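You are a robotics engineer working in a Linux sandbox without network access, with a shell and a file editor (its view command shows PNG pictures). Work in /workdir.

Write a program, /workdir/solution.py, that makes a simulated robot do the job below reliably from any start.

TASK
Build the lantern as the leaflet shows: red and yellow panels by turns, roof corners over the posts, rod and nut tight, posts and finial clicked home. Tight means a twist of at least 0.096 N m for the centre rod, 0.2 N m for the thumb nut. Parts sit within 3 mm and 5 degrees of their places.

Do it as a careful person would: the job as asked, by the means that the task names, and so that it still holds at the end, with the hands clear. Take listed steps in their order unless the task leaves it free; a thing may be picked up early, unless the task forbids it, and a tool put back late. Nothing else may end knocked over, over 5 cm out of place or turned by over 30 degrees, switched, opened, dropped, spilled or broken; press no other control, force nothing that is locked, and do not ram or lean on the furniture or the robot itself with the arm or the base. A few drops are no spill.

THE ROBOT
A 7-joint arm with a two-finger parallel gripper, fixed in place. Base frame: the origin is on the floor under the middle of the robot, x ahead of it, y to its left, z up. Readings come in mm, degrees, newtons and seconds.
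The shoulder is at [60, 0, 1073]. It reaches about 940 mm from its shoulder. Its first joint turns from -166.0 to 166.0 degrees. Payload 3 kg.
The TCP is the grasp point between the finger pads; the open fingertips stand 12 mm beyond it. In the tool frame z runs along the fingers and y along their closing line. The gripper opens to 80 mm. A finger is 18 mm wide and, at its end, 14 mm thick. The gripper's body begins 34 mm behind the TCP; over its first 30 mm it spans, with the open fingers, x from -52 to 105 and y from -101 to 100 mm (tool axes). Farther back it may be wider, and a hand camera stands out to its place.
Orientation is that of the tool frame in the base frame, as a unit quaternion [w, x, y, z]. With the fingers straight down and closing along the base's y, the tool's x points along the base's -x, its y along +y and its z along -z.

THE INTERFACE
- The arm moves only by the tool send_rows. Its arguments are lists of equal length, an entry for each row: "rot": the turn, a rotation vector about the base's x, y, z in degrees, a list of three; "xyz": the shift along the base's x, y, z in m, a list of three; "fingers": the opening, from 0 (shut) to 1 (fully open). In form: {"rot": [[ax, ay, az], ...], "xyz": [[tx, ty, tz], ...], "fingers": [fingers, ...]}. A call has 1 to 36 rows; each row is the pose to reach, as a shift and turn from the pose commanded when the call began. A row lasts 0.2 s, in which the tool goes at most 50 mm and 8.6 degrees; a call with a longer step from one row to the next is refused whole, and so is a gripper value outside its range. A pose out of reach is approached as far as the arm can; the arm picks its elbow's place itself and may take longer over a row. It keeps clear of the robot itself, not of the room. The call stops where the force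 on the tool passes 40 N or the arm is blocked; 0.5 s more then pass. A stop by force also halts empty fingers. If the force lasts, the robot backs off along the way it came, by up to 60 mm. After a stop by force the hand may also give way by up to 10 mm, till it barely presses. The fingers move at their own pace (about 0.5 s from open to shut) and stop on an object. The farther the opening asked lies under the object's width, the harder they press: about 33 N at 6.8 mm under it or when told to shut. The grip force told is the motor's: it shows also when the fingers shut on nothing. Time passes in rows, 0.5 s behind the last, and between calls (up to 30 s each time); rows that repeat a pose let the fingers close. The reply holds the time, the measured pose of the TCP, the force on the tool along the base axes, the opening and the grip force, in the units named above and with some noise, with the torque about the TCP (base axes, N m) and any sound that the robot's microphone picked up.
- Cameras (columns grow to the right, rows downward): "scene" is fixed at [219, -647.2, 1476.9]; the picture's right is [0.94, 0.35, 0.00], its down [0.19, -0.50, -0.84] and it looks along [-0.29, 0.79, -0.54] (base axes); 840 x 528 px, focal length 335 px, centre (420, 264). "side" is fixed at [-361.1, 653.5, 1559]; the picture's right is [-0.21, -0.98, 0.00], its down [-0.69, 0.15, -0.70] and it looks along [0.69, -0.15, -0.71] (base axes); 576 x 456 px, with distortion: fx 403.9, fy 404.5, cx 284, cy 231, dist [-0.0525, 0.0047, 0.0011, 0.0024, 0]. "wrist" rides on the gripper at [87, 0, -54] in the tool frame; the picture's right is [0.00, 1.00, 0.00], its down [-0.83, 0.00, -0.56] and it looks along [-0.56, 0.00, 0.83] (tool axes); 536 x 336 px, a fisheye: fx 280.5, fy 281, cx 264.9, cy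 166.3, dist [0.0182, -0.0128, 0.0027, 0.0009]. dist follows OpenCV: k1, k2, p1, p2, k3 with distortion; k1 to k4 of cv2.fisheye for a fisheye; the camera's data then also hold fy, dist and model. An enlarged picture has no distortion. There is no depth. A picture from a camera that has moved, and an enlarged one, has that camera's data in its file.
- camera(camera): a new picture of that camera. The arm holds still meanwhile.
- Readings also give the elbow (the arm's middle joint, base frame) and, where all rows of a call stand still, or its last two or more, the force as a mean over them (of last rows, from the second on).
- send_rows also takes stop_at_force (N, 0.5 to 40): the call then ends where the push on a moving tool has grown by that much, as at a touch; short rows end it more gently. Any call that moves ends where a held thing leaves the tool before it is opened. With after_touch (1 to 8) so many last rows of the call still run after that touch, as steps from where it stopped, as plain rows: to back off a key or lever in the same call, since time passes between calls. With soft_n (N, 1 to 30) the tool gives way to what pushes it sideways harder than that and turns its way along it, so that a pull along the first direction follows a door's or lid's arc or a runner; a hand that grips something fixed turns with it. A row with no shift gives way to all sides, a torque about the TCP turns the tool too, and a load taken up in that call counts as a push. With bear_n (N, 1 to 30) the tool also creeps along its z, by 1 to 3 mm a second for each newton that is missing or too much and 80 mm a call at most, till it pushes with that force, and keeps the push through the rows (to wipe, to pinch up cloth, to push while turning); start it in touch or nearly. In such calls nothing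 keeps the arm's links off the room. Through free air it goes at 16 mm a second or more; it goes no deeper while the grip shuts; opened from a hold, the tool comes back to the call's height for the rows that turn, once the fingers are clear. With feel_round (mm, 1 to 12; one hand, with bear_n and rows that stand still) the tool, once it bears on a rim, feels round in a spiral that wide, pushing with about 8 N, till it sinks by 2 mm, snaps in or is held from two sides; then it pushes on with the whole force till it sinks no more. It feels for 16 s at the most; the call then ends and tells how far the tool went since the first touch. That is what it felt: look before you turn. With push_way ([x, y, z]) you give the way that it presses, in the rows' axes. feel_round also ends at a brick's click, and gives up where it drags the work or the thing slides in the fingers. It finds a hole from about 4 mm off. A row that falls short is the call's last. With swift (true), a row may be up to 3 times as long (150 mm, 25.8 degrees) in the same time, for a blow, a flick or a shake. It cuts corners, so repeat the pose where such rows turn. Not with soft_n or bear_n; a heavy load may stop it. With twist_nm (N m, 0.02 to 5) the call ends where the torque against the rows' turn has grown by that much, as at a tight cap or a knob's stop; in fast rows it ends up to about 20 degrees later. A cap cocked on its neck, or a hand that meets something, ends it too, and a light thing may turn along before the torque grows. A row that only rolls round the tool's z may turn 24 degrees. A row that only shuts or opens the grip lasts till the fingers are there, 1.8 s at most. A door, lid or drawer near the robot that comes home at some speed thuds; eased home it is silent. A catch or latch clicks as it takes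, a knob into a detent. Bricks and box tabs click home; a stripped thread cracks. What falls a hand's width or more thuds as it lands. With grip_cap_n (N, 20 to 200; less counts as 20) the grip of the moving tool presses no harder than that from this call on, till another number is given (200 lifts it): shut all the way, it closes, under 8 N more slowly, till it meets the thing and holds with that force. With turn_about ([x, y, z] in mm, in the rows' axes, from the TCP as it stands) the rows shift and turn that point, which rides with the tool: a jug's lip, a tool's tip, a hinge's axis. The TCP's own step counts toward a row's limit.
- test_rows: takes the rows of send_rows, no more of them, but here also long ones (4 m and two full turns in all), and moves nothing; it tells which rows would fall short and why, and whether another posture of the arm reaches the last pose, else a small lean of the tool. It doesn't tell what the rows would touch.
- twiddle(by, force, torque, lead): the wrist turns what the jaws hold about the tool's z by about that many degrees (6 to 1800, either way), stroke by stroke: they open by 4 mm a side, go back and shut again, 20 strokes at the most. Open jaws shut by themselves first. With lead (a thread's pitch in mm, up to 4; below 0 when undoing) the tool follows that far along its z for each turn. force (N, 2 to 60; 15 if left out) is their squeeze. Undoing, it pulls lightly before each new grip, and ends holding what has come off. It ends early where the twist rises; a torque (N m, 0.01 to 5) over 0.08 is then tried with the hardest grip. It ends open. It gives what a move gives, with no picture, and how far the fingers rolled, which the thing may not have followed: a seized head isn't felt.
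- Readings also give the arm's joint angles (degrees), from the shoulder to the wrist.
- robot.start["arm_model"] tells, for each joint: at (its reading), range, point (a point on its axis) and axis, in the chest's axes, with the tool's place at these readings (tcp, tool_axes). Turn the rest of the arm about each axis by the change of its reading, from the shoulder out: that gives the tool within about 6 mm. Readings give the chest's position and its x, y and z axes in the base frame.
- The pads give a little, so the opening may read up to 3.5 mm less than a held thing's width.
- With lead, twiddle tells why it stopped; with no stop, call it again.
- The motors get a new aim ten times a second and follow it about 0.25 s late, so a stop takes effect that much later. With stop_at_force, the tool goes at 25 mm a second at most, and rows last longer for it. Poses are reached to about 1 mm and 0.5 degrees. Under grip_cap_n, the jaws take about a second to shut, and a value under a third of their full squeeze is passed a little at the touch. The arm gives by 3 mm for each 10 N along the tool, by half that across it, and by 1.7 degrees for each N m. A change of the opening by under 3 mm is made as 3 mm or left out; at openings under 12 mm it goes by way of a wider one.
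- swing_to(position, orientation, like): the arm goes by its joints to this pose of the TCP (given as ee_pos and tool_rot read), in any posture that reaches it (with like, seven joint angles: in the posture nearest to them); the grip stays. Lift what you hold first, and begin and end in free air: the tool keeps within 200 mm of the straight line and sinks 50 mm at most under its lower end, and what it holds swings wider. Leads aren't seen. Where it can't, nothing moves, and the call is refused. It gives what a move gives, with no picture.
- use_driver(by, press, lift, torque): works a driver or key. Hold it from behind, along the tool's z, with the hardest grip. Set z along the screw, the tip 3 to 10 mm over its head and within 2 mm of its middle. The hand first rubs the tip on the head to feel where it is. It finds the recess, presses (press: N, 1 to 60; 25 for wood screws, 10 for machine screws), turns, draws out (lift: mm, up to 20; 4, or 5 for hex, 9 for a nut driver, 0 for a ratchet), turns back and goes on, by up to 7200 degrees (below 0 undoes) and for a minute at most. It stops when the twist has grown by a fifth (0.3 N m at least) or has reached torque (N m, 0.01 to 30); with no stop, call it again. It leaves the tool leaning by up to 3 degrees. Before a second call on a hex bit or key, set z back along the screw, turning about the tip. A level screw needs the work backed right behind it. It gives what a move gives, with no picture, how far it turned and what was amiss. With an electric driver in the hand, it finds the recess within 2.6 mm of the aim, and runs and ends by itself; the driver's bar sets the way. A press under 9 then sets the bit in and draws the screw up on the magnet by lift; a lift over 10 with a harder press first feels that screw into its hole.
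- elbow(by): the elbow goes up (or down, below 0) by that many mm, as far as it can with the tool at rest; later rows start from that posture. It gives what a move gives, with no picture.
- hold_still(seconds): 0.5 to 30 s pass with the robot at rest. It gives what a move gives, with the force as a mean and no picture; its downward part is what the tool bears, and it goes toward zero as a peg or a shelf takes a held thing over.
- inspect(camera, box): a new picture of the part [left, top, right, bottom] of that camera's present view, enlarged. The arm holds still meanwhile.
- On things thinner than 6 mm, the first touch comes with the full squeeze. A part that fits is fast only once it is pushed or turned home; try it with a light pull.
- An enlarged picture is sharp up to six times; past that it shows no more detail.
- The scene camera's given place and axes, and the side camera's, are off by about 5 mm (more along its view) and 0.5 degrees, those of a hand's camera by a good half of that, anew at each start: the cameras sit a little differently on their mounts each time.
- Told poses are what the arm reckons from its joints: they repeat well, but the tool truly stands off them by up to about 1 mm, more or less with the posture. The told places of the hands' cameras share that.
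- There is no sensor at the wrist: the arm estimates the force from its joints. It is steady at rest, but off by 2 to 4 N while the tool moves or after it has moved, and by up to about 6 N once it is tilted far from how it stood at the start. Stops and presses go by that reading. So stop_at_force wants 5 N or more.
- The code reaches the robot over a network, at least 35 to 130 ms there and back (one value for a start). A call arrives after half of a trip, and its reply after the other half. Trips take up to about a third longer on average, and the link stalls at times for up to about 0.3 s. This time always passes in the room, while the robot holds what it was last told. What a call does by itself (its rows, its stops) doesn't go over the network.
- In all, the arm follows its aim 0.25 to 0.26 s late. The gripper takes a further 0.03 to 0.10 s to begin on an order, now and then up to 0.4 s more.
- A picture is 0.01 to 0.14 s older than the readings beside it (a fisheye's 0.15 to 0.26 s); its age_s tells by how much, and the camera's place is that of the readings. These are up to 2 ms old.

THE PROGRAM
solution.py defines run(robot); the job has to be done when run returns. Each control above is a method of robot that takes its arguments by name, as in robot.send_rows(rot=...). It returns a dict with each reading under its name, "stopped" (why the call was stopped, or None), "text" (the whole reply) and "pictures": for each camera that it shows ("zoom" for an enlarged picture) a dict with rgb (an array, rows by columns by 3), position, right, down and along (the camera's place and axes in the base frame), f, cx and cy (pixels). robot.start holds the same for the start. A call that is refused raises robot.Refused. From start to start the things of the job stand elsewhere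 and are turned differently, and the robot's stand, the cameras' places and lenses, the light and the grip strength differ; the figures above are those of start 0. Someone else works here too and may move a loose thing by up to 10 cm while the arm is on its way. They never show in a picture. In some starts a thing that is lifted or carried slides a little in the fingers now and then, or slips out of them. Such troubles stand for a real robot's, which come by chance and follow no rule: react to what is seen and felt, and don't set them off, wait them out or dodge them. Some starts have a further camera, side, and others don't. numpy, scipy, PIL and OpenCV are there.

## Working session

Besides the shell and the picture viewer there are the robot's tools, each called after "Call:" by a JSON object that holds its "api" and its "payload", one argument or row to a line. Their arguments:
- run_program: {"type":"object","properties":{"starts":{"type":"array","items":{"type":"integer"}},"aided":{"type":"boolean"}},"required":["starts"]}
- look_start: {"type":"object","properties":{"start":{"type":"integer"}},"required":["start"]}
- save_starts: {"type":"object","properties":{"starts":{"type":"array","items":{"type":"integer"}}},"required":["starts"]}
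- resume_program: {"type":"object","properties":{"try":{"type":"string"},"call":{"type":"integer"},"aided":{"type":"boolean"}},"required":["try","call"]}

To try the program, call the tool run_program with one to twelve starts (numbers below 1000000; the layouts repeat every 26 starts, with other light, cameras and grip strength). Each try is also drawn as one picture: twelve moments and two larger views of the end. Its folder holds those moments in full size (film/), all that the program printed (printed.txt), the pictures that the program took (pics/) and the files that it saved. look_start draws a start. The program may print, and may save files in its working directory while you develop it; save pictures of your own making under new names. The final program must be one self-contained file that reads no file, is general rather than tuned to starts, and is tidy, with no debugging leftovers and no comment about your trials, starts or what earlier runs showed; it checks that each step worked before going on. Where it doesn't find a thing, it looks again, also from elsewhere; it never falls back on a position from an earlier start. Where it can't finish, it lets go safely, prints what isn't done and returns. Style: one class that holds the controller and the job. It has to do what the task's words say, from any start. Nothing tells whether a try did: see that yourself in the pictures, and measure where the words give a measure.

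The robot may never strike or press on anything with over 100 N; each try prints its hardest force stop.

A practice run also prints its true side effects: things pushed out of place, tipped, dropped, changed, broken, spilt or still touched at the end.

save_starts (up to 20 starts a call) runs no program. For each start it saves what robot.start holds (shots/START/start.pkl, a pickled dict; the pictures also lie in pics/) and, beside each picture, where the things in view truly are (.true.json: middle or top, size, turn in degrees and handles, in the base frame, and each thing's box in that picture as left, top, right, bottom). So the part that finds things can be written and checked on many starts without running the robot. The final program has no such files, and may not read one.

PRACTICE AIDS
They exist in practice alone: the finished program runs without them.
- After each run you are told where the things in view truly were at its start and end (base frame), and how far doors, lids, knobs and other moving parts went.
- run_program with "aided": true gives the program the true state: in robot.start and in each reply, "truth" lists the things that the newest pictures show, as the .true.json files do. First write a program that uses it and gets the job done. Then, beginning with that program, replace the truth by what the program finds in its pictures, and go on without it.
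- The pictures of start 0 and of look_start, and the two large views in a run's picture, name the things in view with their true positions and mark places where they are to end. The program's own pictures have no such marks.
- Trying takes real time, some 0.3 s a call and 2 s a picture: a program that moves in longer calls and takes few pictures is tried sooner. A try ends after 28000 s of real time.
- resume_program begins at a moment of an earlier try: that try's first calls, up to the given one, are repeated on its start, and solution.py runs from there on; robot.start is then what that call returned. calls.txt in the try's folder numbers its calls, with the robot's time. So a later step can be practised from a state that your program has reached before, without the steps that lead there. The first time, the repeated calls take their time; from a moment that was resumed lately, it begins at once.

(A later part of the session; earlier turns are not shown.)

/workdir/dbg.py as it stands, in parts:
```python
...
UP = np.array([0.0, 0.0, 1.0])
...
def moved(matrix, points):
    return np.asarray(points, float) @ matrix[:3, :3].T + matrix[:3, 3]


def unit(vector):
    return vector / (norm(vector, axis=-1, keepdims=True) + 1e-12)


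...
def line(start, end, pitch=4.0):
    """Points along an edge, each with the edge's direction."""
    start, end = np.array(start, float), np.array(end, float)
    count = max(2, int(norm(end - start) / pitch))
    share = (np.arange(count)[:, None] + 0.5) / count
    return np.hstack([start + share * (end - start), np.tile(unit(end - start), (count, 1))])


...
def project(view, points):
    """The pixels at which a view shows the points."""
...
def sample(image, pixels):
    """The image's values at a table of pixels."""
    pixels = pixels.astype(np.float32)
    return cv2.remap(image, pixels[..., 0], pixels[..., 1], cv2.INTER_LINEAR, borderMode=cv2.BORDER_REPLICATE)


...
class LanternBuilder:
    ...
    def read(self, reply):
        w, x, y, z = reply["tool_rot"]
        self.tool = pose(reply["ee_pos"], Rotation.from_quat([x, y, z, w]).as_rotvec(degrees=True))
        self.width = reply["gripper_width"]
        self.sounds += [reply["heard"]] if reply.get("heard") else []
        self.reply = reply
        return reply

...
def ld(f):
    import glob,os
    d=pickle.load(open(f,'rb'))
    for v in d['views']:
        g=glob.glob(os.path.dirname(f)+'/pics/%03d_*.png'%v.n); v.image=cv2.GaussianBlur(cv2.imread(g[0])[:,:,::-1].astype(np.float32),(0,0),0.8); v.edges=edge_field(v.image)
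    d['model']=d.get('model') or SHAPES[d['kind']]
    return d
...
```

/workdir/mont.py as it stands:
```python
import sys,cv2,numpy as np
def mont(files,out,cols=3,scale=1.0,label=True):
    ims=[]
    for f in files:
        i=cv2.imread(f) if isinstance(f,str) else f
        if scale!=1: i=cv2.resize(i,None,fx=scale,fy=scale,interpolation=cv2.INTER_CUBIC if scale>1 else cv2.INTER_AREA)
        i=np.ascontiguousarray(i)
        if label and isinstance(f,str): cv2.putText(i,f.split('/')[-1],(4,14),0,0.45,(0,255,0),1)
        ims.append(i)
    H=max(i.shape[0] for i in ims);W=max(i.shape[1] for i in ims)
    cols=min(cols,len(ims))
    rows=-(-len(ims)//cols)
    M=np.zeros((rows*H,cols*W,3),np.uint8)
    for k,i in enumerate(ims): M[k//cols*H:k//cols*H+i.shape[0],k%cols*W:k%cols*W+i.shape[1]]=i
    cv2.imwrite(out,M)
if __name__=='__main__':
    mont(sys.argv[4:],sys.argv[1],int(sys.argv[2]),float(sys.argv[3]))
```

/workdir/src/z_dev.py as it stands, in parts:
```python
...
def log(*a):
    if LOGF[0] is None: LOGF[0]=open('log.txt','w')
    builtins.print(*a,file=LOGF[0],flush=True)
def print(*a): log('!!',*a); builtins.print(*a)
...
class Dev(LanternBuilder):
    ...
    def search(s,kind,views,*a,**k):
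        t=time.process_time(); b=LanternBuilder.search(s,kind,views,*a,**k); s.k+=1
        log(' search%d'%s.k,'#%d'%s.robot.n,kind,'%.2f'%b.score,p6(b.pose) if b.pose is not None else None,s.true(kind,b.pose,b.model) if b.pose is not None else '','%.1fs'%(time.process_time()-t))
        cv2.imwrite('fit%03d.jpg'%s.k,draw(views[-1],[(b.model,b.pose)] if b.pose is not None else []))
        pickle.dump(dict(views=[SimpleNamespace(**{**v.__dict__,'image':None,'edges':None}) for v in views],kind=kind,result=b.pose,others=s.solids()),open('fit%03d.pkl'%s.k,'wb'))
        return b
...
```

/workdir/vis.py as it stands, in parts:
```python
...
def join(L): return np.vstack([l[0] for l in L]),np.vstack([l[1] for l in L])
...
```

```bash
cd /workdir && W=250 ./lg 037_start11 12 13 | grep -v "^ fit.*lantern" | head -30; sed -n '/^35[0-9] /p;/^36[0-9] /p' runs/037_start11/trace.txt | head -14; echo; head -14 runs/037_start1/log.txt | cut -c1-160; ./lg 037_start1 2 | tail -n +9; grep -E "^(83|89|9[0-9]) " runs/037_start1/truth.txt | grep -o "^[0-9]*\|('tube lamp[^)]*)" | tr '\n' ' '
```

```text
--- step 12 yellow panel at [58.5 -33.8 16.0 | 0 0 60.0]
 plan yellow panel pick [ 13. -20. 32.] 623 put [ 19. -15. 52.] 553 tests 1 0s
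 fit79 #338 yellow panel q=0.99 seen 0.50 d [-0.5 2.0 0.1 | -0.3 0.4 0.1] true-fit [-0.4 0.8 0.4] tilt 0/0.5 yaw -133
 picked #342 w 4.0 g 34
 fit80 #345 yellow panel held q=0.96 seen 0.56 d [0 0.2 0.1 | -0.2 0 0.2] true-fit [ 0.3 -0.1 0.3] tilt 38/38.8 yaw -139
 fit81 #345 yellow panel held q=0.97 seen 0.56 d [-0.2 0.1 0.5 | -0.2 -0.3 0.2] true-fit [ 0. -0.4 0.9] tilt 38/38.5 yaw -139
 entered #354 gate 14.5 at [0. 0.] calls 6 11.5>10.3
 lows 4.0>2.9 -3.5>0.2 0.2>0.2
 fit84 #360 yellow panel q=0.97 seen 0.16 d [-0.2 0 -0.1 | 0 -0.2 0] true-fit [0.1 0.2 0.2] tilt 0/0.2 yaw -92
--- step 13 yellow panel at [0 67.5 16.0 | 0 0 180.0]
 plan yellow panel pick [ 14. -20. 35.] 653 put [ -8. -23. -19.] 492 tests 1 0s
 fit85 #363 yellow panel q=0.87 seen 0.49 d [-2.1 0.5 0 | 0.2 -0.1 0.2] true-fit [2. 2.9 0.5] tilt 0/0.2 yaw -133
 picked #367 w 4.0 g 34
 fit86 #370 yellow panel held q=0.87 seen 0.56 d [0 0.1 0.1 | -0.1 0 0] true-fit [ 1.6 1.6 -1.9] tilt 39/39.0 yaw -139
 fit87 #370 yellow panel held q=0.94 seen 0.56 d [-0.7 0.1 1.3 | -0.1 -1.4 0.1] true-fit [0.4 0.6 0.1] tilt 39/37.6 yaw -139
 #372 send_rows {}: stops so far: 1, the hardest at 49 N / stopped in row 16: the force on the tool passed its limit at 49 N (the readings are from after the stop); the commanded pose is now the measured one
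!! Trying again, as the arm did not get through.
 fit89 #375 yellow panel held q=0.73 seen 0.57 d [0 0 -0.1 | 0 0 0] true-fit [3.5 3.7 1.3] tilt 38/38.5 yaw -139
 fit90 #375 yellow panel held q=0.94 seen 0.57 d [-1.5 0 -2.2 | 0 -2.0 0] true-fit [0.6 1.2 0.4] tilt 38/36.5 yaw -139
 entered #384 gate 14.5 at [0. 0.] calls 6 11.5>10.2
 lows 4.0>2.7 -3.5>-0.1 -0.1>-0.1
 fit93 #390 yellow panel q=0.94 seen 0.16 d [0.1 -0.1 0 | 0.1 0 -0.3] true-fit [-0.4 0.2 0.1] tilt 0/0.1 yaw -152
350 send_rows t746.3 [615.8, 403.7, 900.5] w4.0 g34 F[-3.2, 0.5, 0.1] 
351 send_rows t747.4 [616.1, 404.9, 900.6] w4.0 g34 F[-2.9, 0.4, 0.4] 
352 send_rows t748.4 [616.1, 404.8, 900.7] w4.0 g34 F[-2.9, 0.3, 0.4] 
353 send_rows t749.5 [616.1, 404.8, 900.6] w4.0 g34 F[-2.9, 0.3, 0.4] 
354 send_rows t751.3 [615.8, 404.8, 890.0] w4.0 g34 F[-4.1, 0.7, 0.1] 
355 send_rows t752.6 [615.9, 404.4, 882.6] w4.0 g34 F[-2.9, 0.0, 0.7] {'stop_at_force': 12}
356 send_rows t754.2 [616.3, 404.5, 879.9] w4.0 g34 F[-3.5, 0.5, 8.1] 
357 send_rows t755.3 [616.0, 404.2, 879.9] w4.0 g34 F[-3.0, -0.3, 1.4] 
358 send_rows t757.0 [615.9, 404.2, 880.0] w14.0 g0 F[-2.8, -0.3, 1.0] 
359 send_rows t758.8 [615.9, 404.0, 929.3] w14.0 g0 F[-2.7, 0.0, -0.9] 
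362 send_rows t763.0 [845.3, 164.8, 921.3] w17.9 g0 F[-2.1, -1.3, 0.3] 
364 send_rows t764.4 [843.8, 164.2, 901.5] w17.9 g0 F[-2.6, -1.3, -0.1] 
365 send_rows t766.4 [843.5, 164.7, 870.3] w17.9 g0 F[-1.3, -0.2, 0.5] {'stop_at_force': 12}
366 send_rows t767.9 [843.5, 164.8, 870.5] w4.0 g34 F[-1.1, -0.3, 0.7] 

 search1 #4 base 0.71 [575.9 427.0 737.8 | 0.0 0.0 6.8] true-fit [-2.9  2.   2.2] tilt 0/0.0 yaw 6 9.8s
 fit2 #16 base q=0.93 seen 1.00 d [-3.3 1.0 0.6 | 0.0 0.0 -0.4] true-fit [0.4 1.  1.6] tilt 0/0.0 yaw 6
 fit3 #16 base q=0.93 seen 1.00 d [0.0 0.0 0.0 | 0.0 0.0 -0.1] true-fit [0.3 1.  1.5] tilt 0/0.0 yaw 6
mount [3.4 -2.2 -0.6 | -0.2 -0.3 0.2]
 search4 #23 leaflet 0.79 [666.9 563.3 742.7 | 21.4 -57.3 37.1]  2.9s
 search5 #23 roof 0.81 [305.3 528.4 745.5 | 0.0 0.0 15.1] true-fit [-1.3  1.6  2.5] tilt 0/0.0 yaw -45 3.3s
 search6 #23 frame 0.79 [651.3 166.7 752.8 | 0.0 0.0 14.9] true-fit [-0.3  3.3  2.2] tilt 0/0.0 yaw -45 4.0s
 search7 #23 post row 0.72 [382.3 662.4 745.7 | 0.0 0.0 45.0]  10.5s
 search8 #23 panel row 0.59 [799.5 230.6 745.7 | 0.0 0.0 44.6]  9.1s
 search9 #23 rod 0.74 [241.1 683.2 746.5 | 0.0 0.0 -0.0] true-fit [-0.1  2.8  1.5] tilt 0/0.0 yaw 45 2.5s
 search10 #23 lamp 0.76 [778.1 111.5 746.2 | 0.0 0.0 0.0] true-fit [-2.1  2.5  1.5] tilt 0/0.0 yaw 148 2.1s
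 search11 #23 nut 0.95 [726.3 14.1 746.2 | 0.0 0.0 0.0] true-fit [-1.3  3.9  1.6] tilt 0/0.0 yaw 45 1.3s
 search12 #23 finial 0.85 [159.7 569.1 746.5 | -27.5 55.6 47.6] true-fit [-1.4  0.5  4.2] tilt 83/60.0 yaw -122 6.1s
cast [-0.02 -0.01] ['base', 'leaflet', 'roof', 'frame', 'post', 'post', 'post', 'post', 'post', 'post', 'yellow panel', 'yellow panel', 'yellow panel', 'red pan
 fit23 #96 lamp q=0.91 seen 0.74 d [1.5 2.4 0.2 | 0 0 0] true-fit [-0.8 -1.3 1. ] tilt 0/0.0 yaw 146
 picked #100 w 33.8 g 27
 fit24 #102 lamp held q=0.79 seen 0.53 d [0 0.2 -0.1 | 0 0 0] true-fit [0.6 1.3 2. ] tilt 70/70.0 yaw 139
 fit25 #102 lamp held q=0.79 seen 0.53 d [0 0.3 -0.1 | 0 0.2 -0.1] true-fit [0.6 1.3 1.9] tilt 70/70.2 yaw 139
 fit26 #103 lantern q=0.96 seen 09 d [0.4 -1.9 0 | 0 0 -0.2] true-fit [-0.1 2.8 1.6] tilt 0/0.0 yaw 6
 entered #110 gate 194 at [0. 0.] calls 6 191.0>190.4
 entered #116 gate 103 at [0. 0.] calls 6 100.0>99.8
 lows 4.0>4.8 -3.5>1.3 1.3>1.3
 fit27 #122 lamp q=0.63 seen 0.66 d [-0.3 0.1 0.5 | 0.1 -0.2 0] true-fit [1.4 0.7 0.8] tilt 0/0.2 yaw 178
83 ('tube lamp', [729.0, 85.0, 785.0], 146.0, 0) 89 ('tube lamp', [729.0, 85.0, 785.0], 146.0, 0) 91 ('tube lamp', [729.0, 85.0, 785.0], 146.0, 0) 93 ('tube lamp', [729.0, 85.0, 785.0], 146.0, 0) 96 ('tube lamp', [729.0, 85.0, 785.0], 146.0, 0) 
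```

```bash
cd /workdir && python3 mont.py v/a.png 3 1 runs/037_start11/fit0{56,57,15,85,86,87}.jpg; grep -h "^ fit3 " runs/037_*/log.txt | cut -c1-120; grep "^37[0-4] " runs/037_start11/trace.txt
```

```text
 fit3 #16 base q=0.93 seen 1.00 d [0.0 0.0 0.0 | 0.0 0.0 -0.1] true-fit [0.3 1.  1.5] tilt 0/0.0 yaw 6
 fit3 #16 base q=0.99 seen 1.00 d [-0.0 -0.0 0.0 | 0.0 0.0 -0.1] true-fit [-0.1  0.9  0.1] tilt 0/0.0 yaw 148
 fit3 #16 base q=0.93 seen 1.00 d [-0.0 -0.0 0.0 | 0.0 0.0 -0.1] true-fit [0.7 2.5 0.4] tilt 0/0.0 yaw -3
 fit3 #17 base q=1.00 seen 1.00 d [0.0 0.0 0.0 | 0.0 0.0 0.0] true-fit [-0.4  0.2 -0.4] tilt 0/0.0 yaw -156
372 send_rows t780.1 [506.6, 473.9, 1008.8] w4.0 g34 F[-5.2, -2.7, 2.7] 
373 send_rows t781.2 [506.8, 474.0, 1008.9] w4.0 g34 F[-4.8, -2.4, 3.1] 
374 send_rows t785.1 [514.9, 389.3, 1126.5] w4.0 g34 F[-0.6, 0.1, -1.0] 
```

View /workdir/v/a.png

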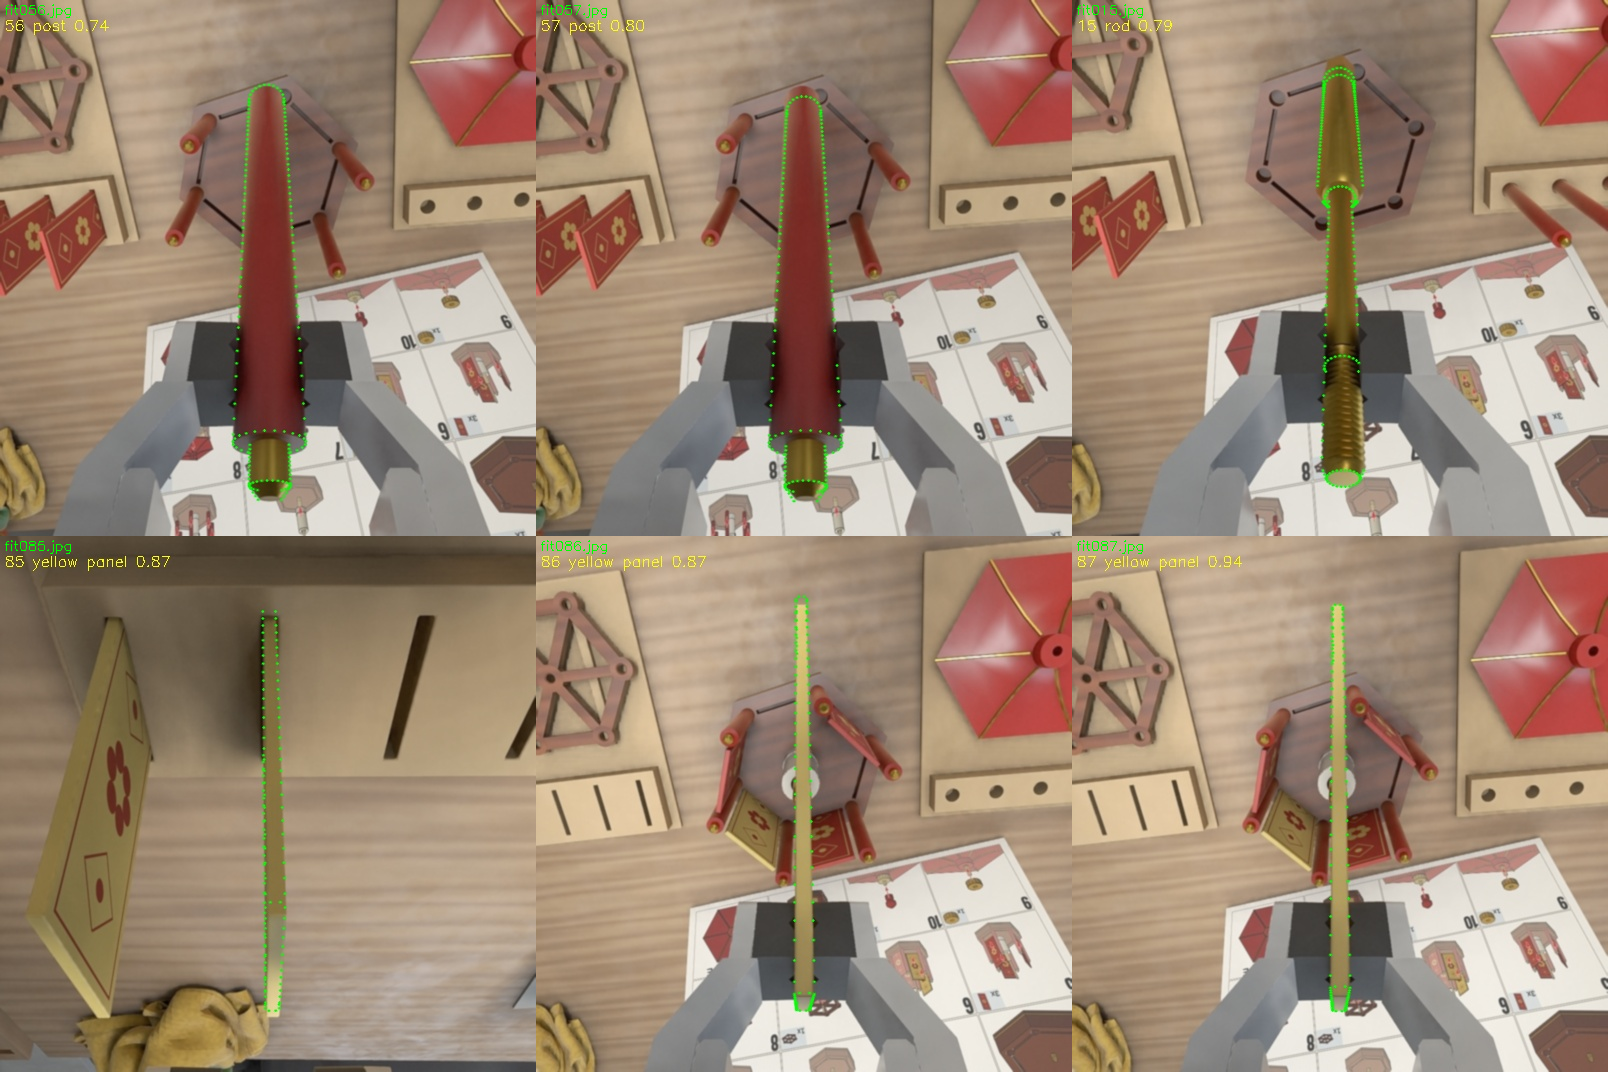

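```bash
cd /workdir && ./lg 037_start20 16 | head -8; tail -3 runs/037_start20/trace.txt; grep -E "entered|Trying|DOUBT|twiddle|picked" runs/037_start20/log.txt | sed 's/ -0\.0/ 0/g; s/twiddle {.*1.25}//;s/the twist at the.*//' | cut -c1-110 | tr '\n' ';' | cut -c1-2600; echo; echo; grep -E "entered|Trying|DOUBT|twiddle|picked" runs/037_start3/log.txt | sed 's/ -0\.0/ 0/g; s/twiddle {.*1.25}//;s/the twist at the.*//' | cut -c1-110 | tr '\n' ';' | cut -c1-3000; echo; ./lg 037_start3 18 | head -34
```

```text
--- step 16 roof at [0 0 160.7 | 0 0 0]
 search103 #455 roof 0.79 [647.4 196.2 748.0 | 0 0 32.8] true-fit [-0.4 1.8 -0. ] tilt 0/0.0 yaw -87 0.3s
 plan roof pick [ 0. 0. 14.] 536 put [-0. 0. 0.] 589 tests 1 0.1s
 fit104 #458 roof q=0.92 seen 0.92 d [-0.4 0.2 -0.3 | 0 0 0.1] true-fit [0. 1.6 0.3] tilt 0/0.0 yaw -87
 #462 send_rows {}: stopped in row 4: the held thing left the tool; the commanded pose is now the measured one
!! Trying again, as the roof is not in the fingers.
!! RuntimeError: the roof is not in the fingers

460 send_rows t875.7 [647.3, 196.9, 793.7] w48.2 g0 F[1.4, 0.4, 1.3] {'stop_at_force': 12}
461 send_rows t877.2 [647.2, 196.8, 793.8] w30.2 g32 F[1.2, 0.3, 1.4] 
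462 send_rows t878.6 [646.7, 196.9, 823.1] w20.5 g0 F[0.7, -0.3, 0.7] 
 picked #36 w 7.6 g 32; entered #66 gate 9.8 at [-0.6 -0.9] calls 24 6.8>11.3 6.8>11.2 6.8>11.2 6.8>11.1 6.8>6.9;   #75 : fingers rolled: 1090.0 / strokes: 7;   #78 : fingers rolled: 800.0 / strokes: 9 / stopped: ;   #80 : fingers rolled: 2.0 / strokes: 2 / stopped: ;   #82 : fingers rolled: 2.0 / strokes: 2 / stopped: ;== saved step02 call 84 real 508 s sim 312.7 {'send_rows': 151, 'camera': 5, 'inspect': 11, 'test_rows': 31, '; picked #96 w 34.6 g 31; entered #103 gate 194 at [0. 0.] calls 3 191.0>191.0; entered #109 gate 103 at [0. 0.] calls 6 100.0>100.2;== saved step03 call 115 real 586 s sim 368.5 {'send_rows': 221, 'camera': 5, 'inspect': 17, 'test_rows': 32, ; picked #122 w 14.8 g 32; entered #133 gate 14.5 at [0. 0.] calls 6 11.5>11.7;== saved step04 call 141 real 639 s sim 407.3 {'send_rows': 266, 'camera': 5, 'inspect': 22, 'test_rows': 33, ; picked #148 w 14.8 g 32; entered #159 gate 14.5 at [0. 0.] calls 6 11.5>11.6;== saved step05 call 167 real 689 s sim 444.1 {'send_rows': 309, 'camera': 5, 'inspect': 26, 'test_rows': 33, ; picked #174 w 14.8 g 32; entered #185 gate 14.5 at [0. 0.] calls 6 11.5>11.6;== saved step06 call 192 real 753 s sim 480.7 {'send_rows': 365, 'camera': 5, 'inspect': 31, 'test_rows': 34, ; picked #199 w 14.8 g 32; entered #210 gate 14.5 at [0. 0.] calls 6 11.5>11.7;== saved step07 call 217 real 815 s sim 517.2 {'send_rows': 418, 'camera': 5, 'inspect': 36, 'test_rows': 35, ; picked #224 w 14.8 g 32; entered #233 gate 14.5 at [0. 0.] calls 4 11.5>11.6;== saved step08 call 240 real 864 s sim 553.1 {'send_rows': 461, 'camera': 5, 'inspect': 40, 'test_rows': 36, ; picked #247 w 14.8 g 32; entered #269 gate 14.5 at [-1.5 -0. ] calls 16 11.5>18.0 11.5>17.8 11.5>11.0;== saved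 step09 call 274 real 926 s sim 599.6 {'send_rows': 516, 'camera': 5, 'inspect': 44, 'test_rows': 37, ; picked #281 w 4.0 g 32; entered #290 gate 14.5 at [0. 0.] calls 3 11.5>11.4;== saved step10 call 296 real 975 s sim 631.5 {'send_rows': 559, 'camera': 5, 'inspect': 49, 'test_rows': 37, ; picked #303 w 4.0 g 32; entered #314 gate 14.5 at [0. 0.] calls 6 11.5>11.6;== saved step11 call 320 real 1030 s sim 665.9 {'send_rows': 607, 'camera': 5, 'inspect': 53, 'test_rows': 37,; picked #327 w 4.0 g 32; entered #337 gate 14.5 at [0. 0.] calls 5 11.5>11.2;== saved step12 call 343 real 1093 s sim 700.8 {'send_rows': 664, 'camera': 5, 'inspect': 59, 'test_rows': 38,; picked #351 w 4.0 g 33; entered #364 gate 14.5 at [0. 0.] calls 6 11.5>10.8;== saved step13 call 370 real 1174 s sim 740.4 {'send_rows': 737, 'camera': 5, 'inspect': 65, 'test_rows': 38,; picked #378 


 picked #37 w 7.7 g 30; entered #46 gate 9.8 at [0. 0.] calls 3 6.8>7.9;   #55 : fingers rolled: 1090.0 / strokes: 7;   #58 : fingers rolled: 822.0 / strokes: 7 / stopped: ;   #60 : fingers rolled: 2.0 / strokes: 2 / stopped: ;   #62 : fingers rolled: 2.0 / strokes: 2 / stopped: ;== saved step02 call 64 real 464 s sim 294.4 {'send_rows': 105, 'camera': 5, 'inspect': 11, 'test_rows': 30, '; picked #76 w 35.0 g 30; entered #86 gate 194 at [0. 0.] calls 6 191.0>191.0; entered #92 gate 103 at [0. 0.] calls 6 100.0>100.8;== saved step03 call 98 real 556 s sim 355.5 {'send_rows': 188, 'camera': 5, 'inspect': 17, 'test_rows': 32, '; picked #106 w 14.8 g 30; entered #117 gate 14.5 at [0. 0.] calls 6 11.5>11.7;== saved step04 call 123 real 609 s sim 392.1 {'send_rows': 233, 'camera': 5, 'inspect': 22, 'test_rows': 33, ; picked #130 w 14.8 g 30; entered #141 gate 14.5 at [0. 0.] calls 6 11.5>11.0;== saved step05 call 147 real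 657 s sim 427.6 {'send_rows': 273, 'camera': 5, 'inspect': 26, 'test_rows': 34, ; picked #154 w 14.8 g 30; entered #165 gate 14.5 at [0. 0.] calls 6 11.5>10.9;== saved step06 call 171 real 708 s sim 463.8 {'send_rows': 316, 'camera': 5, 'inspect': 30, 'test_rows': 35, ; picked #178 w 15.0 g 30; entered #189 gate 14.5 at [0. 0.] calls 6 11.5>11.4;== saved step07 call 194 real 766 s sim 499.8 {'send_rows': 365, 'camera': 5, 'inspect': 36, 'test_rows': 36, ; picked #201 w 15.0 g 30; entered #212 gate 14.5 at [0. 0.] calls 6 11.5>11.4;== saved step08 call 217 real 816 s sim 533.7 {'send_rows': 406, 'camera': 5, 'inspect': 41, 'test_rows': 37, ; picked #224 w 15.0 g 30; entered #236 gate 14.5 at [0. 0.] calls 6 11.5>11.4;== saved step09 call 241 real 860 s sim 570.1 {'send_rows': 444, 'camera': 5, 'inspect': 45, 'test_rows': 38, ; picked #248 w 4.1 g 30; entered #259 gate 14.5 at [0. 0.] calls 5 11.5>11.2;== saved step10 call 265 real 915 s sim 604.5 {'send_rows': 493, 'camera': 5, 'inspect': 49, 'test_rows': 38, ; picked #273 w 4.1 g 30; entered #292 gate 14.5 at [-1. -0.] calls 14 11.5>16.0 11.5>15.6 11.5>11.2;== saved step11 call 298 real 988 s sim 649.3 {'send_rows': 559, 'camera': 5, 'inspect': 53, 'test_rows': 39, ; picked #305 w 4.1 g 30;!! Trying again, as the lantern is not where it was.; entered #322 gate 14.5 at [0. 0.] calls 6 11.5>11.5;== saved step12 call 328 real 1064 s sim 692.4 {'send_rows': 625, 'camera': 5, 'inspect': 60, 'test_rows': 39,; picked #335 w 4.1 g 30; entered #345 gate 14.5 at [0. 0.] calls 5 11.5>11.2;== saved step13 call 351 real 1130 s sim 726.2 {'send_rows': 684, 'camera': 5, 'inspect': 66, 'test_rows': 40,; picked #358 w 4.1 g 30; entered #369 gate 14.5 at [0. 0.] calls 6 11.5>11.7;!! DOUBT yellow panel;== saved step14 call 375 real 1206 s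 sim 761.0 {'send_rows': 752, 'camera': 5, 'inspect': 72, 'test_rows': 40,; picked #383 w 4.1 g 30; entered #396 gate 14.5 at [0. 0.] calls 6 11.5>11.2;== saved step15 call 402 real 1273 s sim 800.8 {'send_rows': 812, 'camera': 5, 'inspect': 78, 'test_rows': 40,; picked

--- step 18 finial at [0 0 221.7 | 0 0 0]
 search124 #516 finial 0.39 [-11.0 648.0 748.5 | 0 0 0] true-fit [ 1. -1. -1.] tilt 0/0.0 yaw 45 1.8s
 search125 #520 finial 0.80 [-10.7 647.8 749.0 | 0 0 0] true-fit [ 0.7 -0.8 -1.5] tilt 0/0.0 yaw 45 3.4s
 fit126 #520 finial q=0.79 seen 0.46 d [-0.1 -0.1 0.5 | 0.1 0.6 0] true-fit [ 0.8 -0.7 -1.9] tilt 0/0.6 yaw 45
 plan finial pick [ 1. -0. 24.] 570 put [ 0. -0. 17.] 501 tests 1 0.7s
 fit127 #523 finial q=0.42 seen 0.49 d [1.3 -0.3 0 | 0 0 0] true-fit [-0.5 -0.3 -1.9] tilt 0/0.6 yaw 45
!! Trying again, as the finial is not where it was.
 search128 #529 finial 0.38 [-10.2 647.5 749.0 | 0 0 0] true-fit [ 0.2 -0.5 -1.5] tilt 0/0.0 yaw 45 1.9s
 search129 #533 finial 0.77 [-10.8 647.7 749.0 | 0 0 0] true-fit [ 0.8 -0.7 -1.5] tilt 0/0.0 yaw 45 3.4s
 fit130 #533 finial q=0.77 seen 0.47 d [-0.1 -0.1 0.3 | -0.2 0.7 0] true-fit [ 0.9 -0.6 -1.8] tilt 0/0.7 yaw 45
 plan finial pick [ 1. 0. 24.] 571 put [ 0. -0. 17.] 501 tests 1 0.7s
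 fit131 #536 finial q=0.44 seen 0.49 d [1.4 -0.3 -0.1 | 0 0 0] true-fit [-0.5 -0.3 -1.7] tilt 0/0.7 yaw 45
!! Trying again, as the finial is not where it was.
 search132 #542 finial 0.35 [-9.7 648.3 748.4 | 0 0 0] true-fit [-0.3 -1.3 -0.9] tilt 0/0.0 yaw 45 2.0s
 search133 #546 finial 0.76 [-10.8 647.9 748.5 | 0 0 0] true-fit [ 0.8 -0.9 -1. ] tilt 0/0.0 yaw 45 3.7s
 fit134 #546 finial q=0.76 seen 0.46 d [0 -0.1 0 | -0.6 0.1 0] true-fit [ 0.8 -0.8 -1. ] tilt 0/0.6 yaw 45
 plan finial pick [ 0. 1. 24.] 573 put [ 0. -0. 17.] 501 tests 1 0.7s
 fit135 #549 finial q=0.41 seen 0.49 d [1.8 -0.3 -0.1 | 0 0 0] true-fit [-1. -0.5 -0.9] tilt 0/0.6 yaw 45
!! Trying again, as the finial is not where it was.
 search136 #555 finial 0.39 [-10.3 647.9 749.6 | 0 0 0] true-fit [ 0.3 -0.9 -2.1] tilt 0/0.0 yaw 45 2.0s
 search137 #559 finial 0.75 [-10.9 647.8 748.9 | 0 0 0] true-fit [ 0.9 -0.8 -1.4] tilt 0/0.0 yaw 45 3.6s
 fit138 #559 finial q=0.76 seen 0.46 d [-0.1 -0.2 0.3 | -0.3 0.6 0] true-fit [ 0.9 -0.6 -1.7] tilt 0/0.6 yaw 45
 plan finial pick [ 1. 0. 24.] 571 put [ 0. -0. 17.] 501 tests 1 0.7s
 fit139 #562 finial q=0.46 seen 0.49 d [1.1 -0.1 -0.1 | 0 0 0] true-fit [-0.2 -0.5 -1.7] tilt 0/0.6 yaw 45
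 picked #566 w 21.2 g 30
 fit140 #568 finial held q=0.50 seen 0.69 d [0 -0.6 0.6 | -0.1 0 0] true-fit [-0.6 0.4 -0.5] tilt 15/15.2 yaw -22
 fit141 #568 finial held q=0.62 seen 0.69 d [0.9 -0.4 0.5 | 0.3 -2.2 0] true-fit [-0.3 0.7 -0.7] tilt 15/13.0 yaw -22
 fit142 #569 lantern q=0.72 seen 0.45 d [0 -0.5 -0.4 | 0 0 -0.3] true-fit [ 0.5 -1.3 -0.5] tilt 0/0.0 yaw -156
 fit143 #571 lantern q=0.75 seen 0.47 d [0.5 -0.4 0.3 | 0 0 0] true-fit [ 0.1 -0.9 -0.8] tilt 0/0.0 yaw -156
 entered #577 gate 8.5 at [0. 0.] calls 6 5.5>5.1
!! Trying again, as the finial did not click.
 fit144 #586 finial held q=0.27 seen 0.69 d [0 -0.2 0.3 | 0 0 0] true-fit [0.1 0.9 5.4] tilt 15/12.8 yaw -22
 fit145 #586 finial held q=0.37 seen 0.69 d [0.4 -0.2 -6.2 | 0 2.0 0] true-fit [-0.5 0.2 -1.1] tilt 15/14.8 yaw -22
!! Trying again, as the finial has shifted in the fingers.
```

```bash
cd /workdir && cat > sm <<'EOF'
#!/usr/bin/env python3
import sys,re,glob
for d in sorted(sum([glob.glob('runs/%s*'%a) for a in sys.argv[1:]],[])):
    out=[]; 
    try: L=open(d+'/log.txt').read().split('\n')
    except OSError: print(d,'no log'); continue
    for l in L:
        if l.startswith('--- step'): w=l.split(); out.append('|%s%s'%(w[2],w[3][:2]))
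        elif l.startswith(' entered'):
            n=len(re.findall('>',l)); 
            if n>1: out.append('t%d'%n)
        elif l.startswith(' not entered'): out.append('NOENTRY')
        elif l.startswith('!!'): out.append('<'+l[3:].replace('Trying again, as the ','')[:70]+'>')
        elif 'left the tool' in l: out.append('SLIP'+l.split()[0])
        elif 'passed its limit' in l: out.append('FORCE'+l.split()[0])
        elif 'heard' in l and 'snap' not in l: out.append(l.split()[0]+re.search('heard: \w+',l).group(0))
        elif 'short' in l and 'test_rows' not in l: out.append('SHORT'+l.split()[0])
        elif l.startswith('== saved end'): out.append(' '.join(l.split()[3:10]))
    print(d[5:],' '.join(out).replace(' |','|'))
EOF
chmod +x sm; ./sm 037 2>/dev/null; sed -n '/^57[2-9] /p;/^58[0-5] /p' runs/037_start3/trace.txt;  sed -n '/^57[4-9] /p' runs/037_start11/trace.txt; python3 mont.py v/a.png 4 0.75 runs/037_start3/fit{124,127,140,145}.jpg runs/037_start11/fit{123,125,126,130}.jpg runs/037_start11/fit{116,117,119,122}.jpg
```

```text
037_start1 |1ro|2la <lamp is not where it was.>|3po|4po t3|5po|6po|7po|8po NOENTRY <post does not go in.> t10 <post did not click.> t10 <post did not click.> <post did not click.> <click")> call 473 real 1341 s sim 878.4
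037_start11 |1ro t3|2la|3po|4po|5po|6po|7po|8po|9re|10re|11re t2|12ye|13ye FORCE#372 <arm did not get through.>|14ye t3|15fr t2|16ro|17nu t3|18fi <DONE> call 582 real 2491 s sim 1322.1
037_start20 |1ro t5|2la|3po|4po|5po|6po|7po|8po t3|9re|10re|11re|12ye|13ye|14ye|15fr|16ro SLIP#462 <roof is not in the fingers.> <RuntimeError: the roof is not in the fingers> call 462 real 1406 s sim 878.6
037_start3 |1ro|2la|3po|4po|5po|6po|7po|8po|9re|10re t3|11re <lantern is not where it was.>|12ye|13ye <DOUBT yellow panel>|14ye|15fr|16ro|17nu|18fi <finial is not where it was.> <finial is not where it was.> <finial is not where it was.> <finial did not click.> <finial has shifted in the fingers.> <finial has shifted in the fingers.> <finial has shifted in the fingers.> <ror: the finial has shifted in the fingers> call 589 real 2427 s sim 1311.0
572 send_rows t1291.7 [399.7, 463.4, 1006.3] w21.2 g30 F[-1.6, -0.1, 1.5] {'stop_at_force': 12}
573 send_rows t1292.7 [399.8, 462.9, 1005.7] w21.2 g30 F[-0.5, -1.4, 0.3] 
574 send_rows t1293.6 [399.8, 462.9, 1005.8] w21.2 g30 F[-0.6, -1.5, 0.1] 
575 send_rows t1294.6 [400.5, 461.0, 1006.7] w21.2 g30 F[-2.3, -0.3, -0.3] 
576 send_rows t1295.6 [399.6, 462.3, 1005.5] w21.2 g30 F[-1.2, -0.6, 0.4] 
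577 send_rows t1297.5 [400.0, 463.0, 996.1] w21.2 g30 F[0.8, 0.4, 1.6] 
578 send_rows t1299.1 [400.4, 463.1, 993.7] w21.2 g30 F[1.3, -4.7, 16.4] 
579 send_rows t1300.3 [400.4, 463.1, 993.5] w21.2 g29 F[-0.2, -6.3, 22.0] 
580 send_rows t1301.5 [400.5, 463.2, 993.3] w21.2 g30 F[-0.6, -5.8, 27.3] 
581 send_rows t1302.6 [400.8, 463.8, 987.3] w21.2 g30 F[-1.9, -5.9, 20.8] 
582 send_rows t1303.8 [400.9, 463.9, 987.1] w21.2 g29 F[-2.6, -7.2, 25.6] 
583 send_rows t1305.0 [400.0, 463.4, 987.3] w21.2 g30 F[2.7, 0.3, -0.6] 
584 send_rows t1306.6 [399.7, 462.3, 1020.9] w21.2 g30 F[-1.2, -0.6, -0.3] 
585 send_rows t1308.4 [395.7, 454.7, 1119.3] w21.2 g30 F[-1.4, -0.2, -0.6] 
574 send_rows t1311.1 [548.5, 417.4, 1004.8] w21.1 g33 F[-2.3, -0.4, 0.1] 
575 send_rows t1313.0 [548.6, 417.6, 995.6] w21.1 g34 F[-2.5, -1.2, -0.3] 
576 send_rows t1314.6 [548.7, 418.3, 992.8] w21.1 g34 F[-5.6, -2.8, 15.1] 
577 send_rows t1315.9 [548.2, 417.9, 992.0] w21.1 g34 F[-7.8, -4.5, 19.0] 
578 send_rows t1317.2 [548.2, 417.6, 992.0] w21.1 g34 F[-2.5, -1.6, 0.0] 
579 send_rows t1318.8 [548.2, 417.5, 992.0] w33.1 g0 F[-2.4, -1.2, -0.4] 
```

View /workdir/v/a.png

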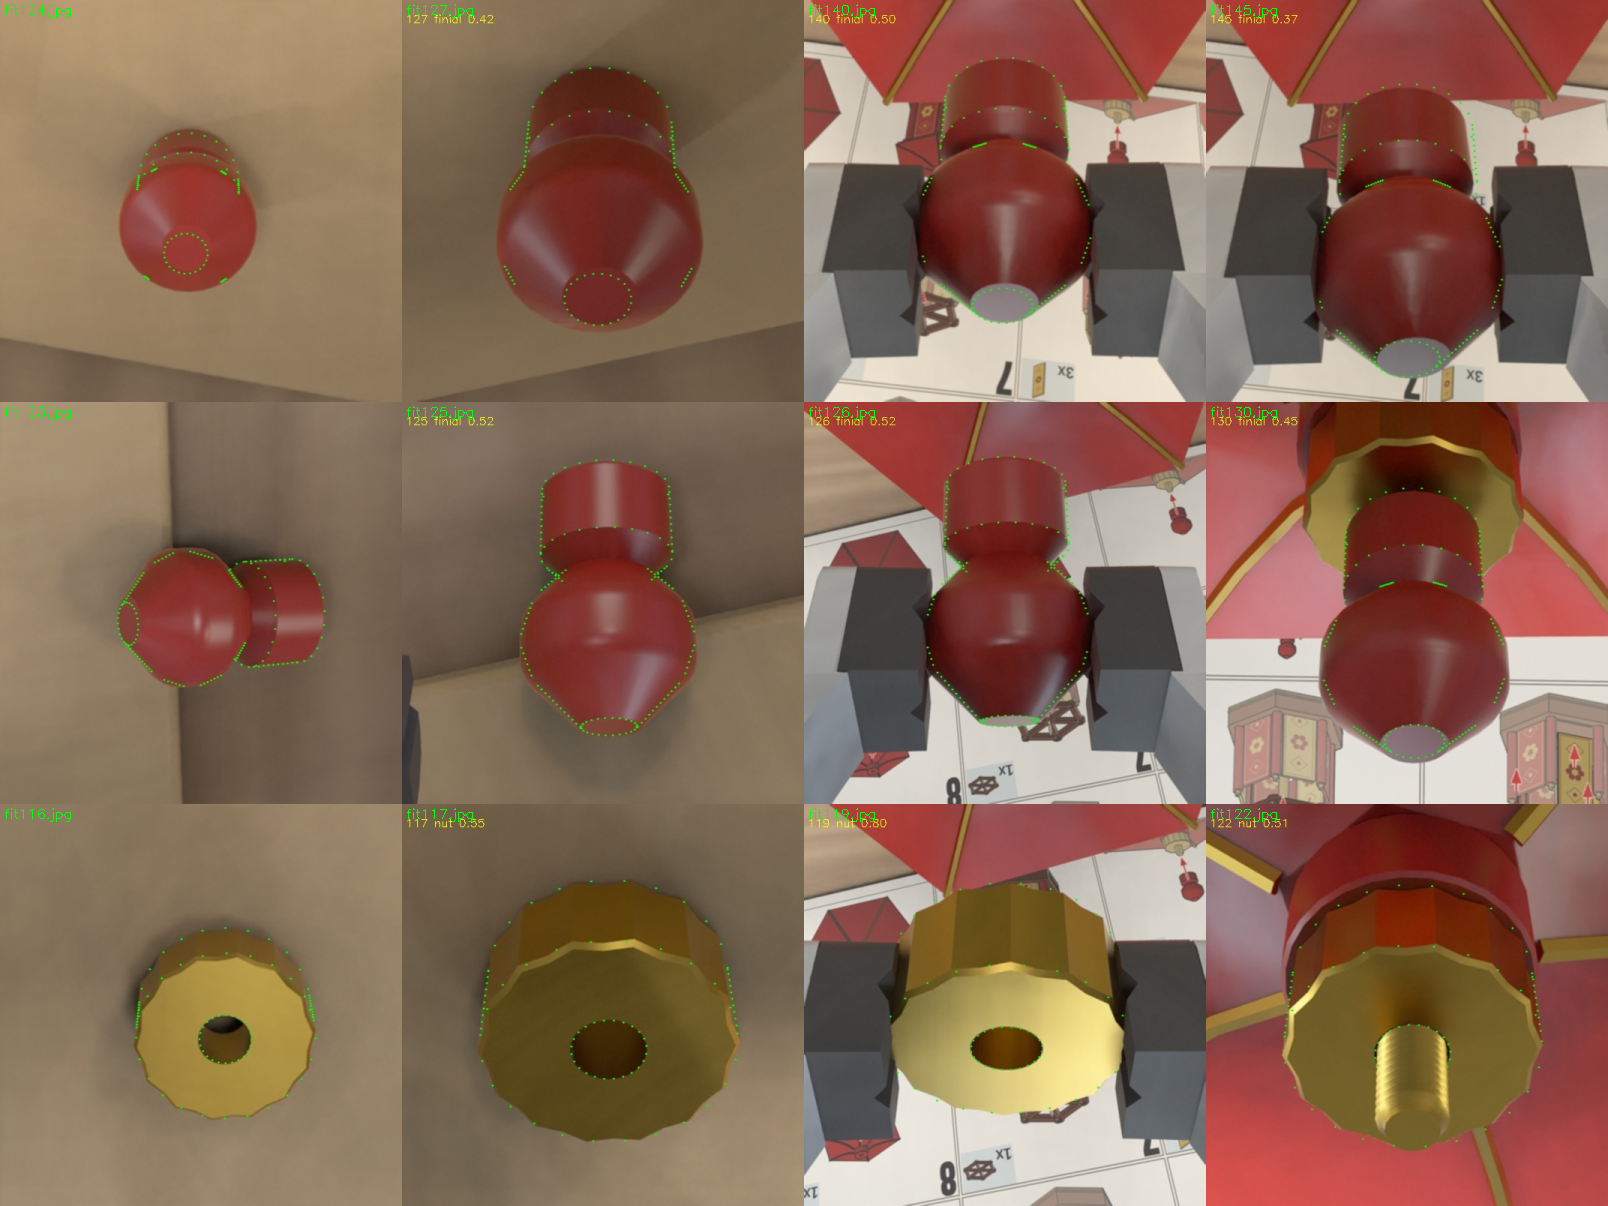

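View /workdir/runs/037_start11/film.png

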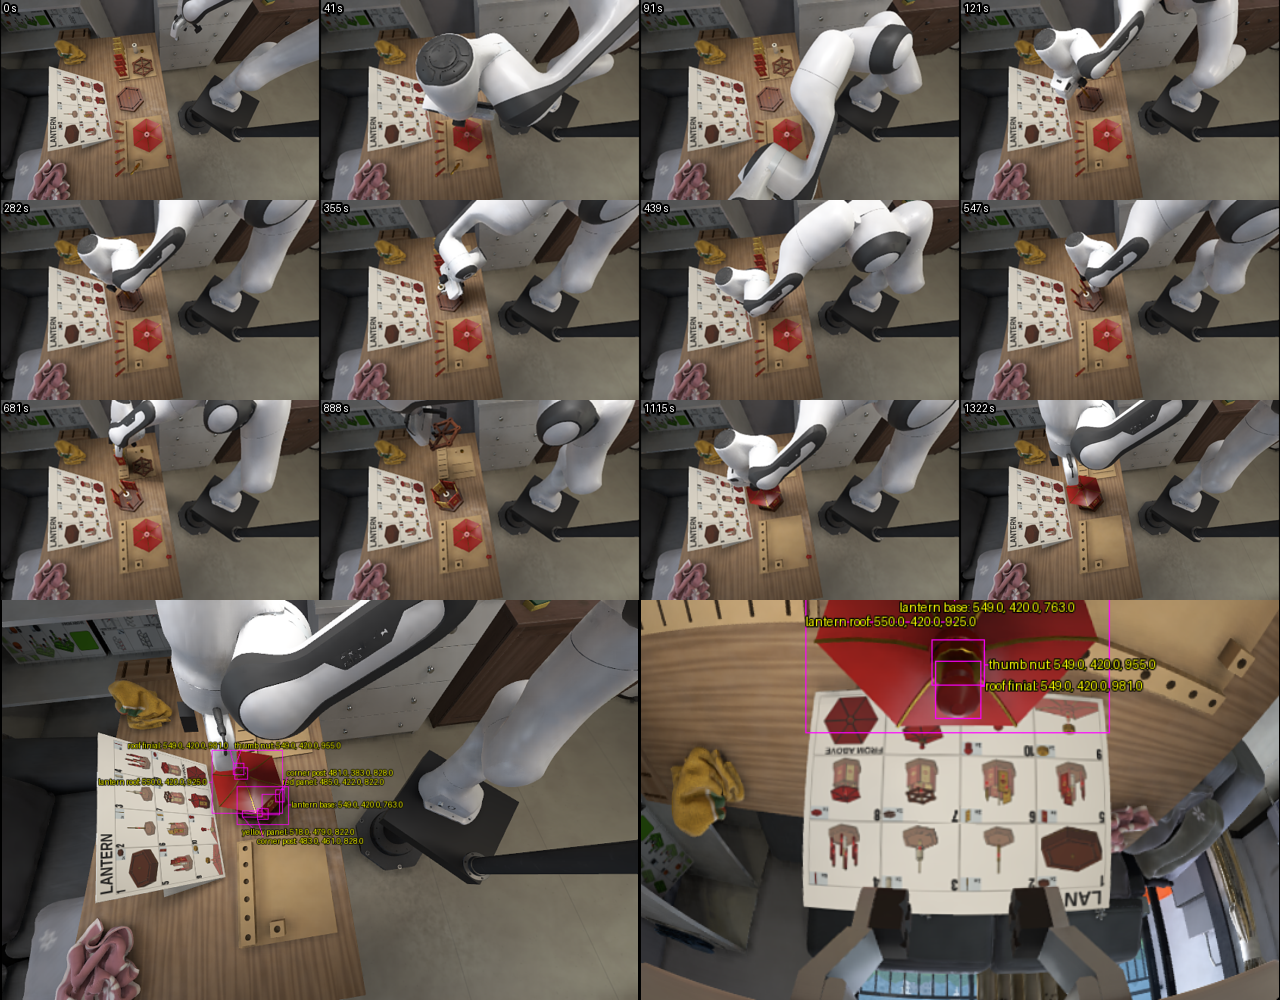

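```bash
cd /workdir
python3 - <<'EOF'
from dbg import *
from mont import mont
import pickle
ims=[]
for f in ('runs/026_start0/a.jpg','runs/026_start0/c.jpg'): ims.append(cv2.imread(f))
d=ld('runs/037_start11/fit125.pkl'); v=d['views'][0]; T=d['result']
# rectify finial silhouette into (r,h) plane facing the camera
eye=moved(inv(T),v.camera[:3,3]); print(eye); side=unit(np.cross(UP,eye))
R,H=np.meshgrid(np.arange(-16.75,16.75,1/16),np.arange(34,0.5,-1/16)); P=moved(T,R[...,None]*side+H[...,None]*UP)
im=np.clip((sample(v.image,project(v,P))[:,:,::-1]/255)**.6*255,0,255).astype(np.uint8).copy()
for r in range(-15,16,5): cv2.line(im,(int((r+16.75)*16),0),(int((r+16.75)*16),535),(0,255,255),1)
for h in range(5,34,5): cv2.line(im,(0,int((34-h)*16)),(535,int((34-h)*16)),(0,255,255),1)
ims.append(im)
for f in ('runs/037_start3/fit078','runs/037_start3/fit092','runs/037_start11/fit018'): ims.append(cv2.imread(f+'.jpg'))
mont(ims,'v/a.png',3,1)
EOF
grep -B3 -E "lantern is not|DOUBT" runs/037_start3/log.txt | cut -c1-150; grep "lows -6" runs/037_start{1,3,20}/log.txt | cut -d: -f2 | awk '{printf "%s ", NF-2}'
```

```text
 fit75 #307 red panel held q=0.90 seen 0.56 d [0.4 -0.4 -0.1 | 0.1 -0.2 -0.4] true-fit [-0.6  0.1  0.5] tilt 9/9.2 yaw -127
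 fit76 #308 lantern q=0.97 seen 0.67 d [-0.4 0.7 -0.1 | 0.0 0.0 0.0] true-fit [ 1.  -1.5 -0.9] tilt 0/0.0 yaw -156
 fit77 #310 lantern q=0.00 seen 0.50 d [0.9 -0.2 -0.6 | 0.0 0.0 -0.0] true-fit [ 0.1 -1.3 -0.3] tilt 0/0.0 yaw -156
!! Trying again, as the lantern is not where it was.
--
 entered #369 gate 14.5 at [0. 0.] calls 6 11.5>11.7
 lows 4.0>3.9 -3.5>-0.6 -0.6>-0.6
 fit94 #375 yellow panel q=0.30 seen 0.46 d [0.2 -1.0 -0.0 | 0.4 0.0 1.3] true-fit [-1.5  2.6 -0.5] tilt 2/0.4 yaw -156
!! DOUBT yellow panel
3 4 1 2 3 2 2 2 1 1 1 4 4 3 3 3 1 Traceback (most recent call last):
  File "<stdin>", line 6, in <module>
  File "/workdir/dbg.py", line 1237, in ld
    g=glob.glob(os.path.dirname(f)+'/pics/%03d_*.png'%v.n); v.image=cv2.GaussianBlur(cv2.imread(g[0])[:,:,::-1].astype(np.float32),(0,0),0.8); v.edges=edge_field(v.image)
                                                                                                ~^^^
IndexError: list index out of range
```

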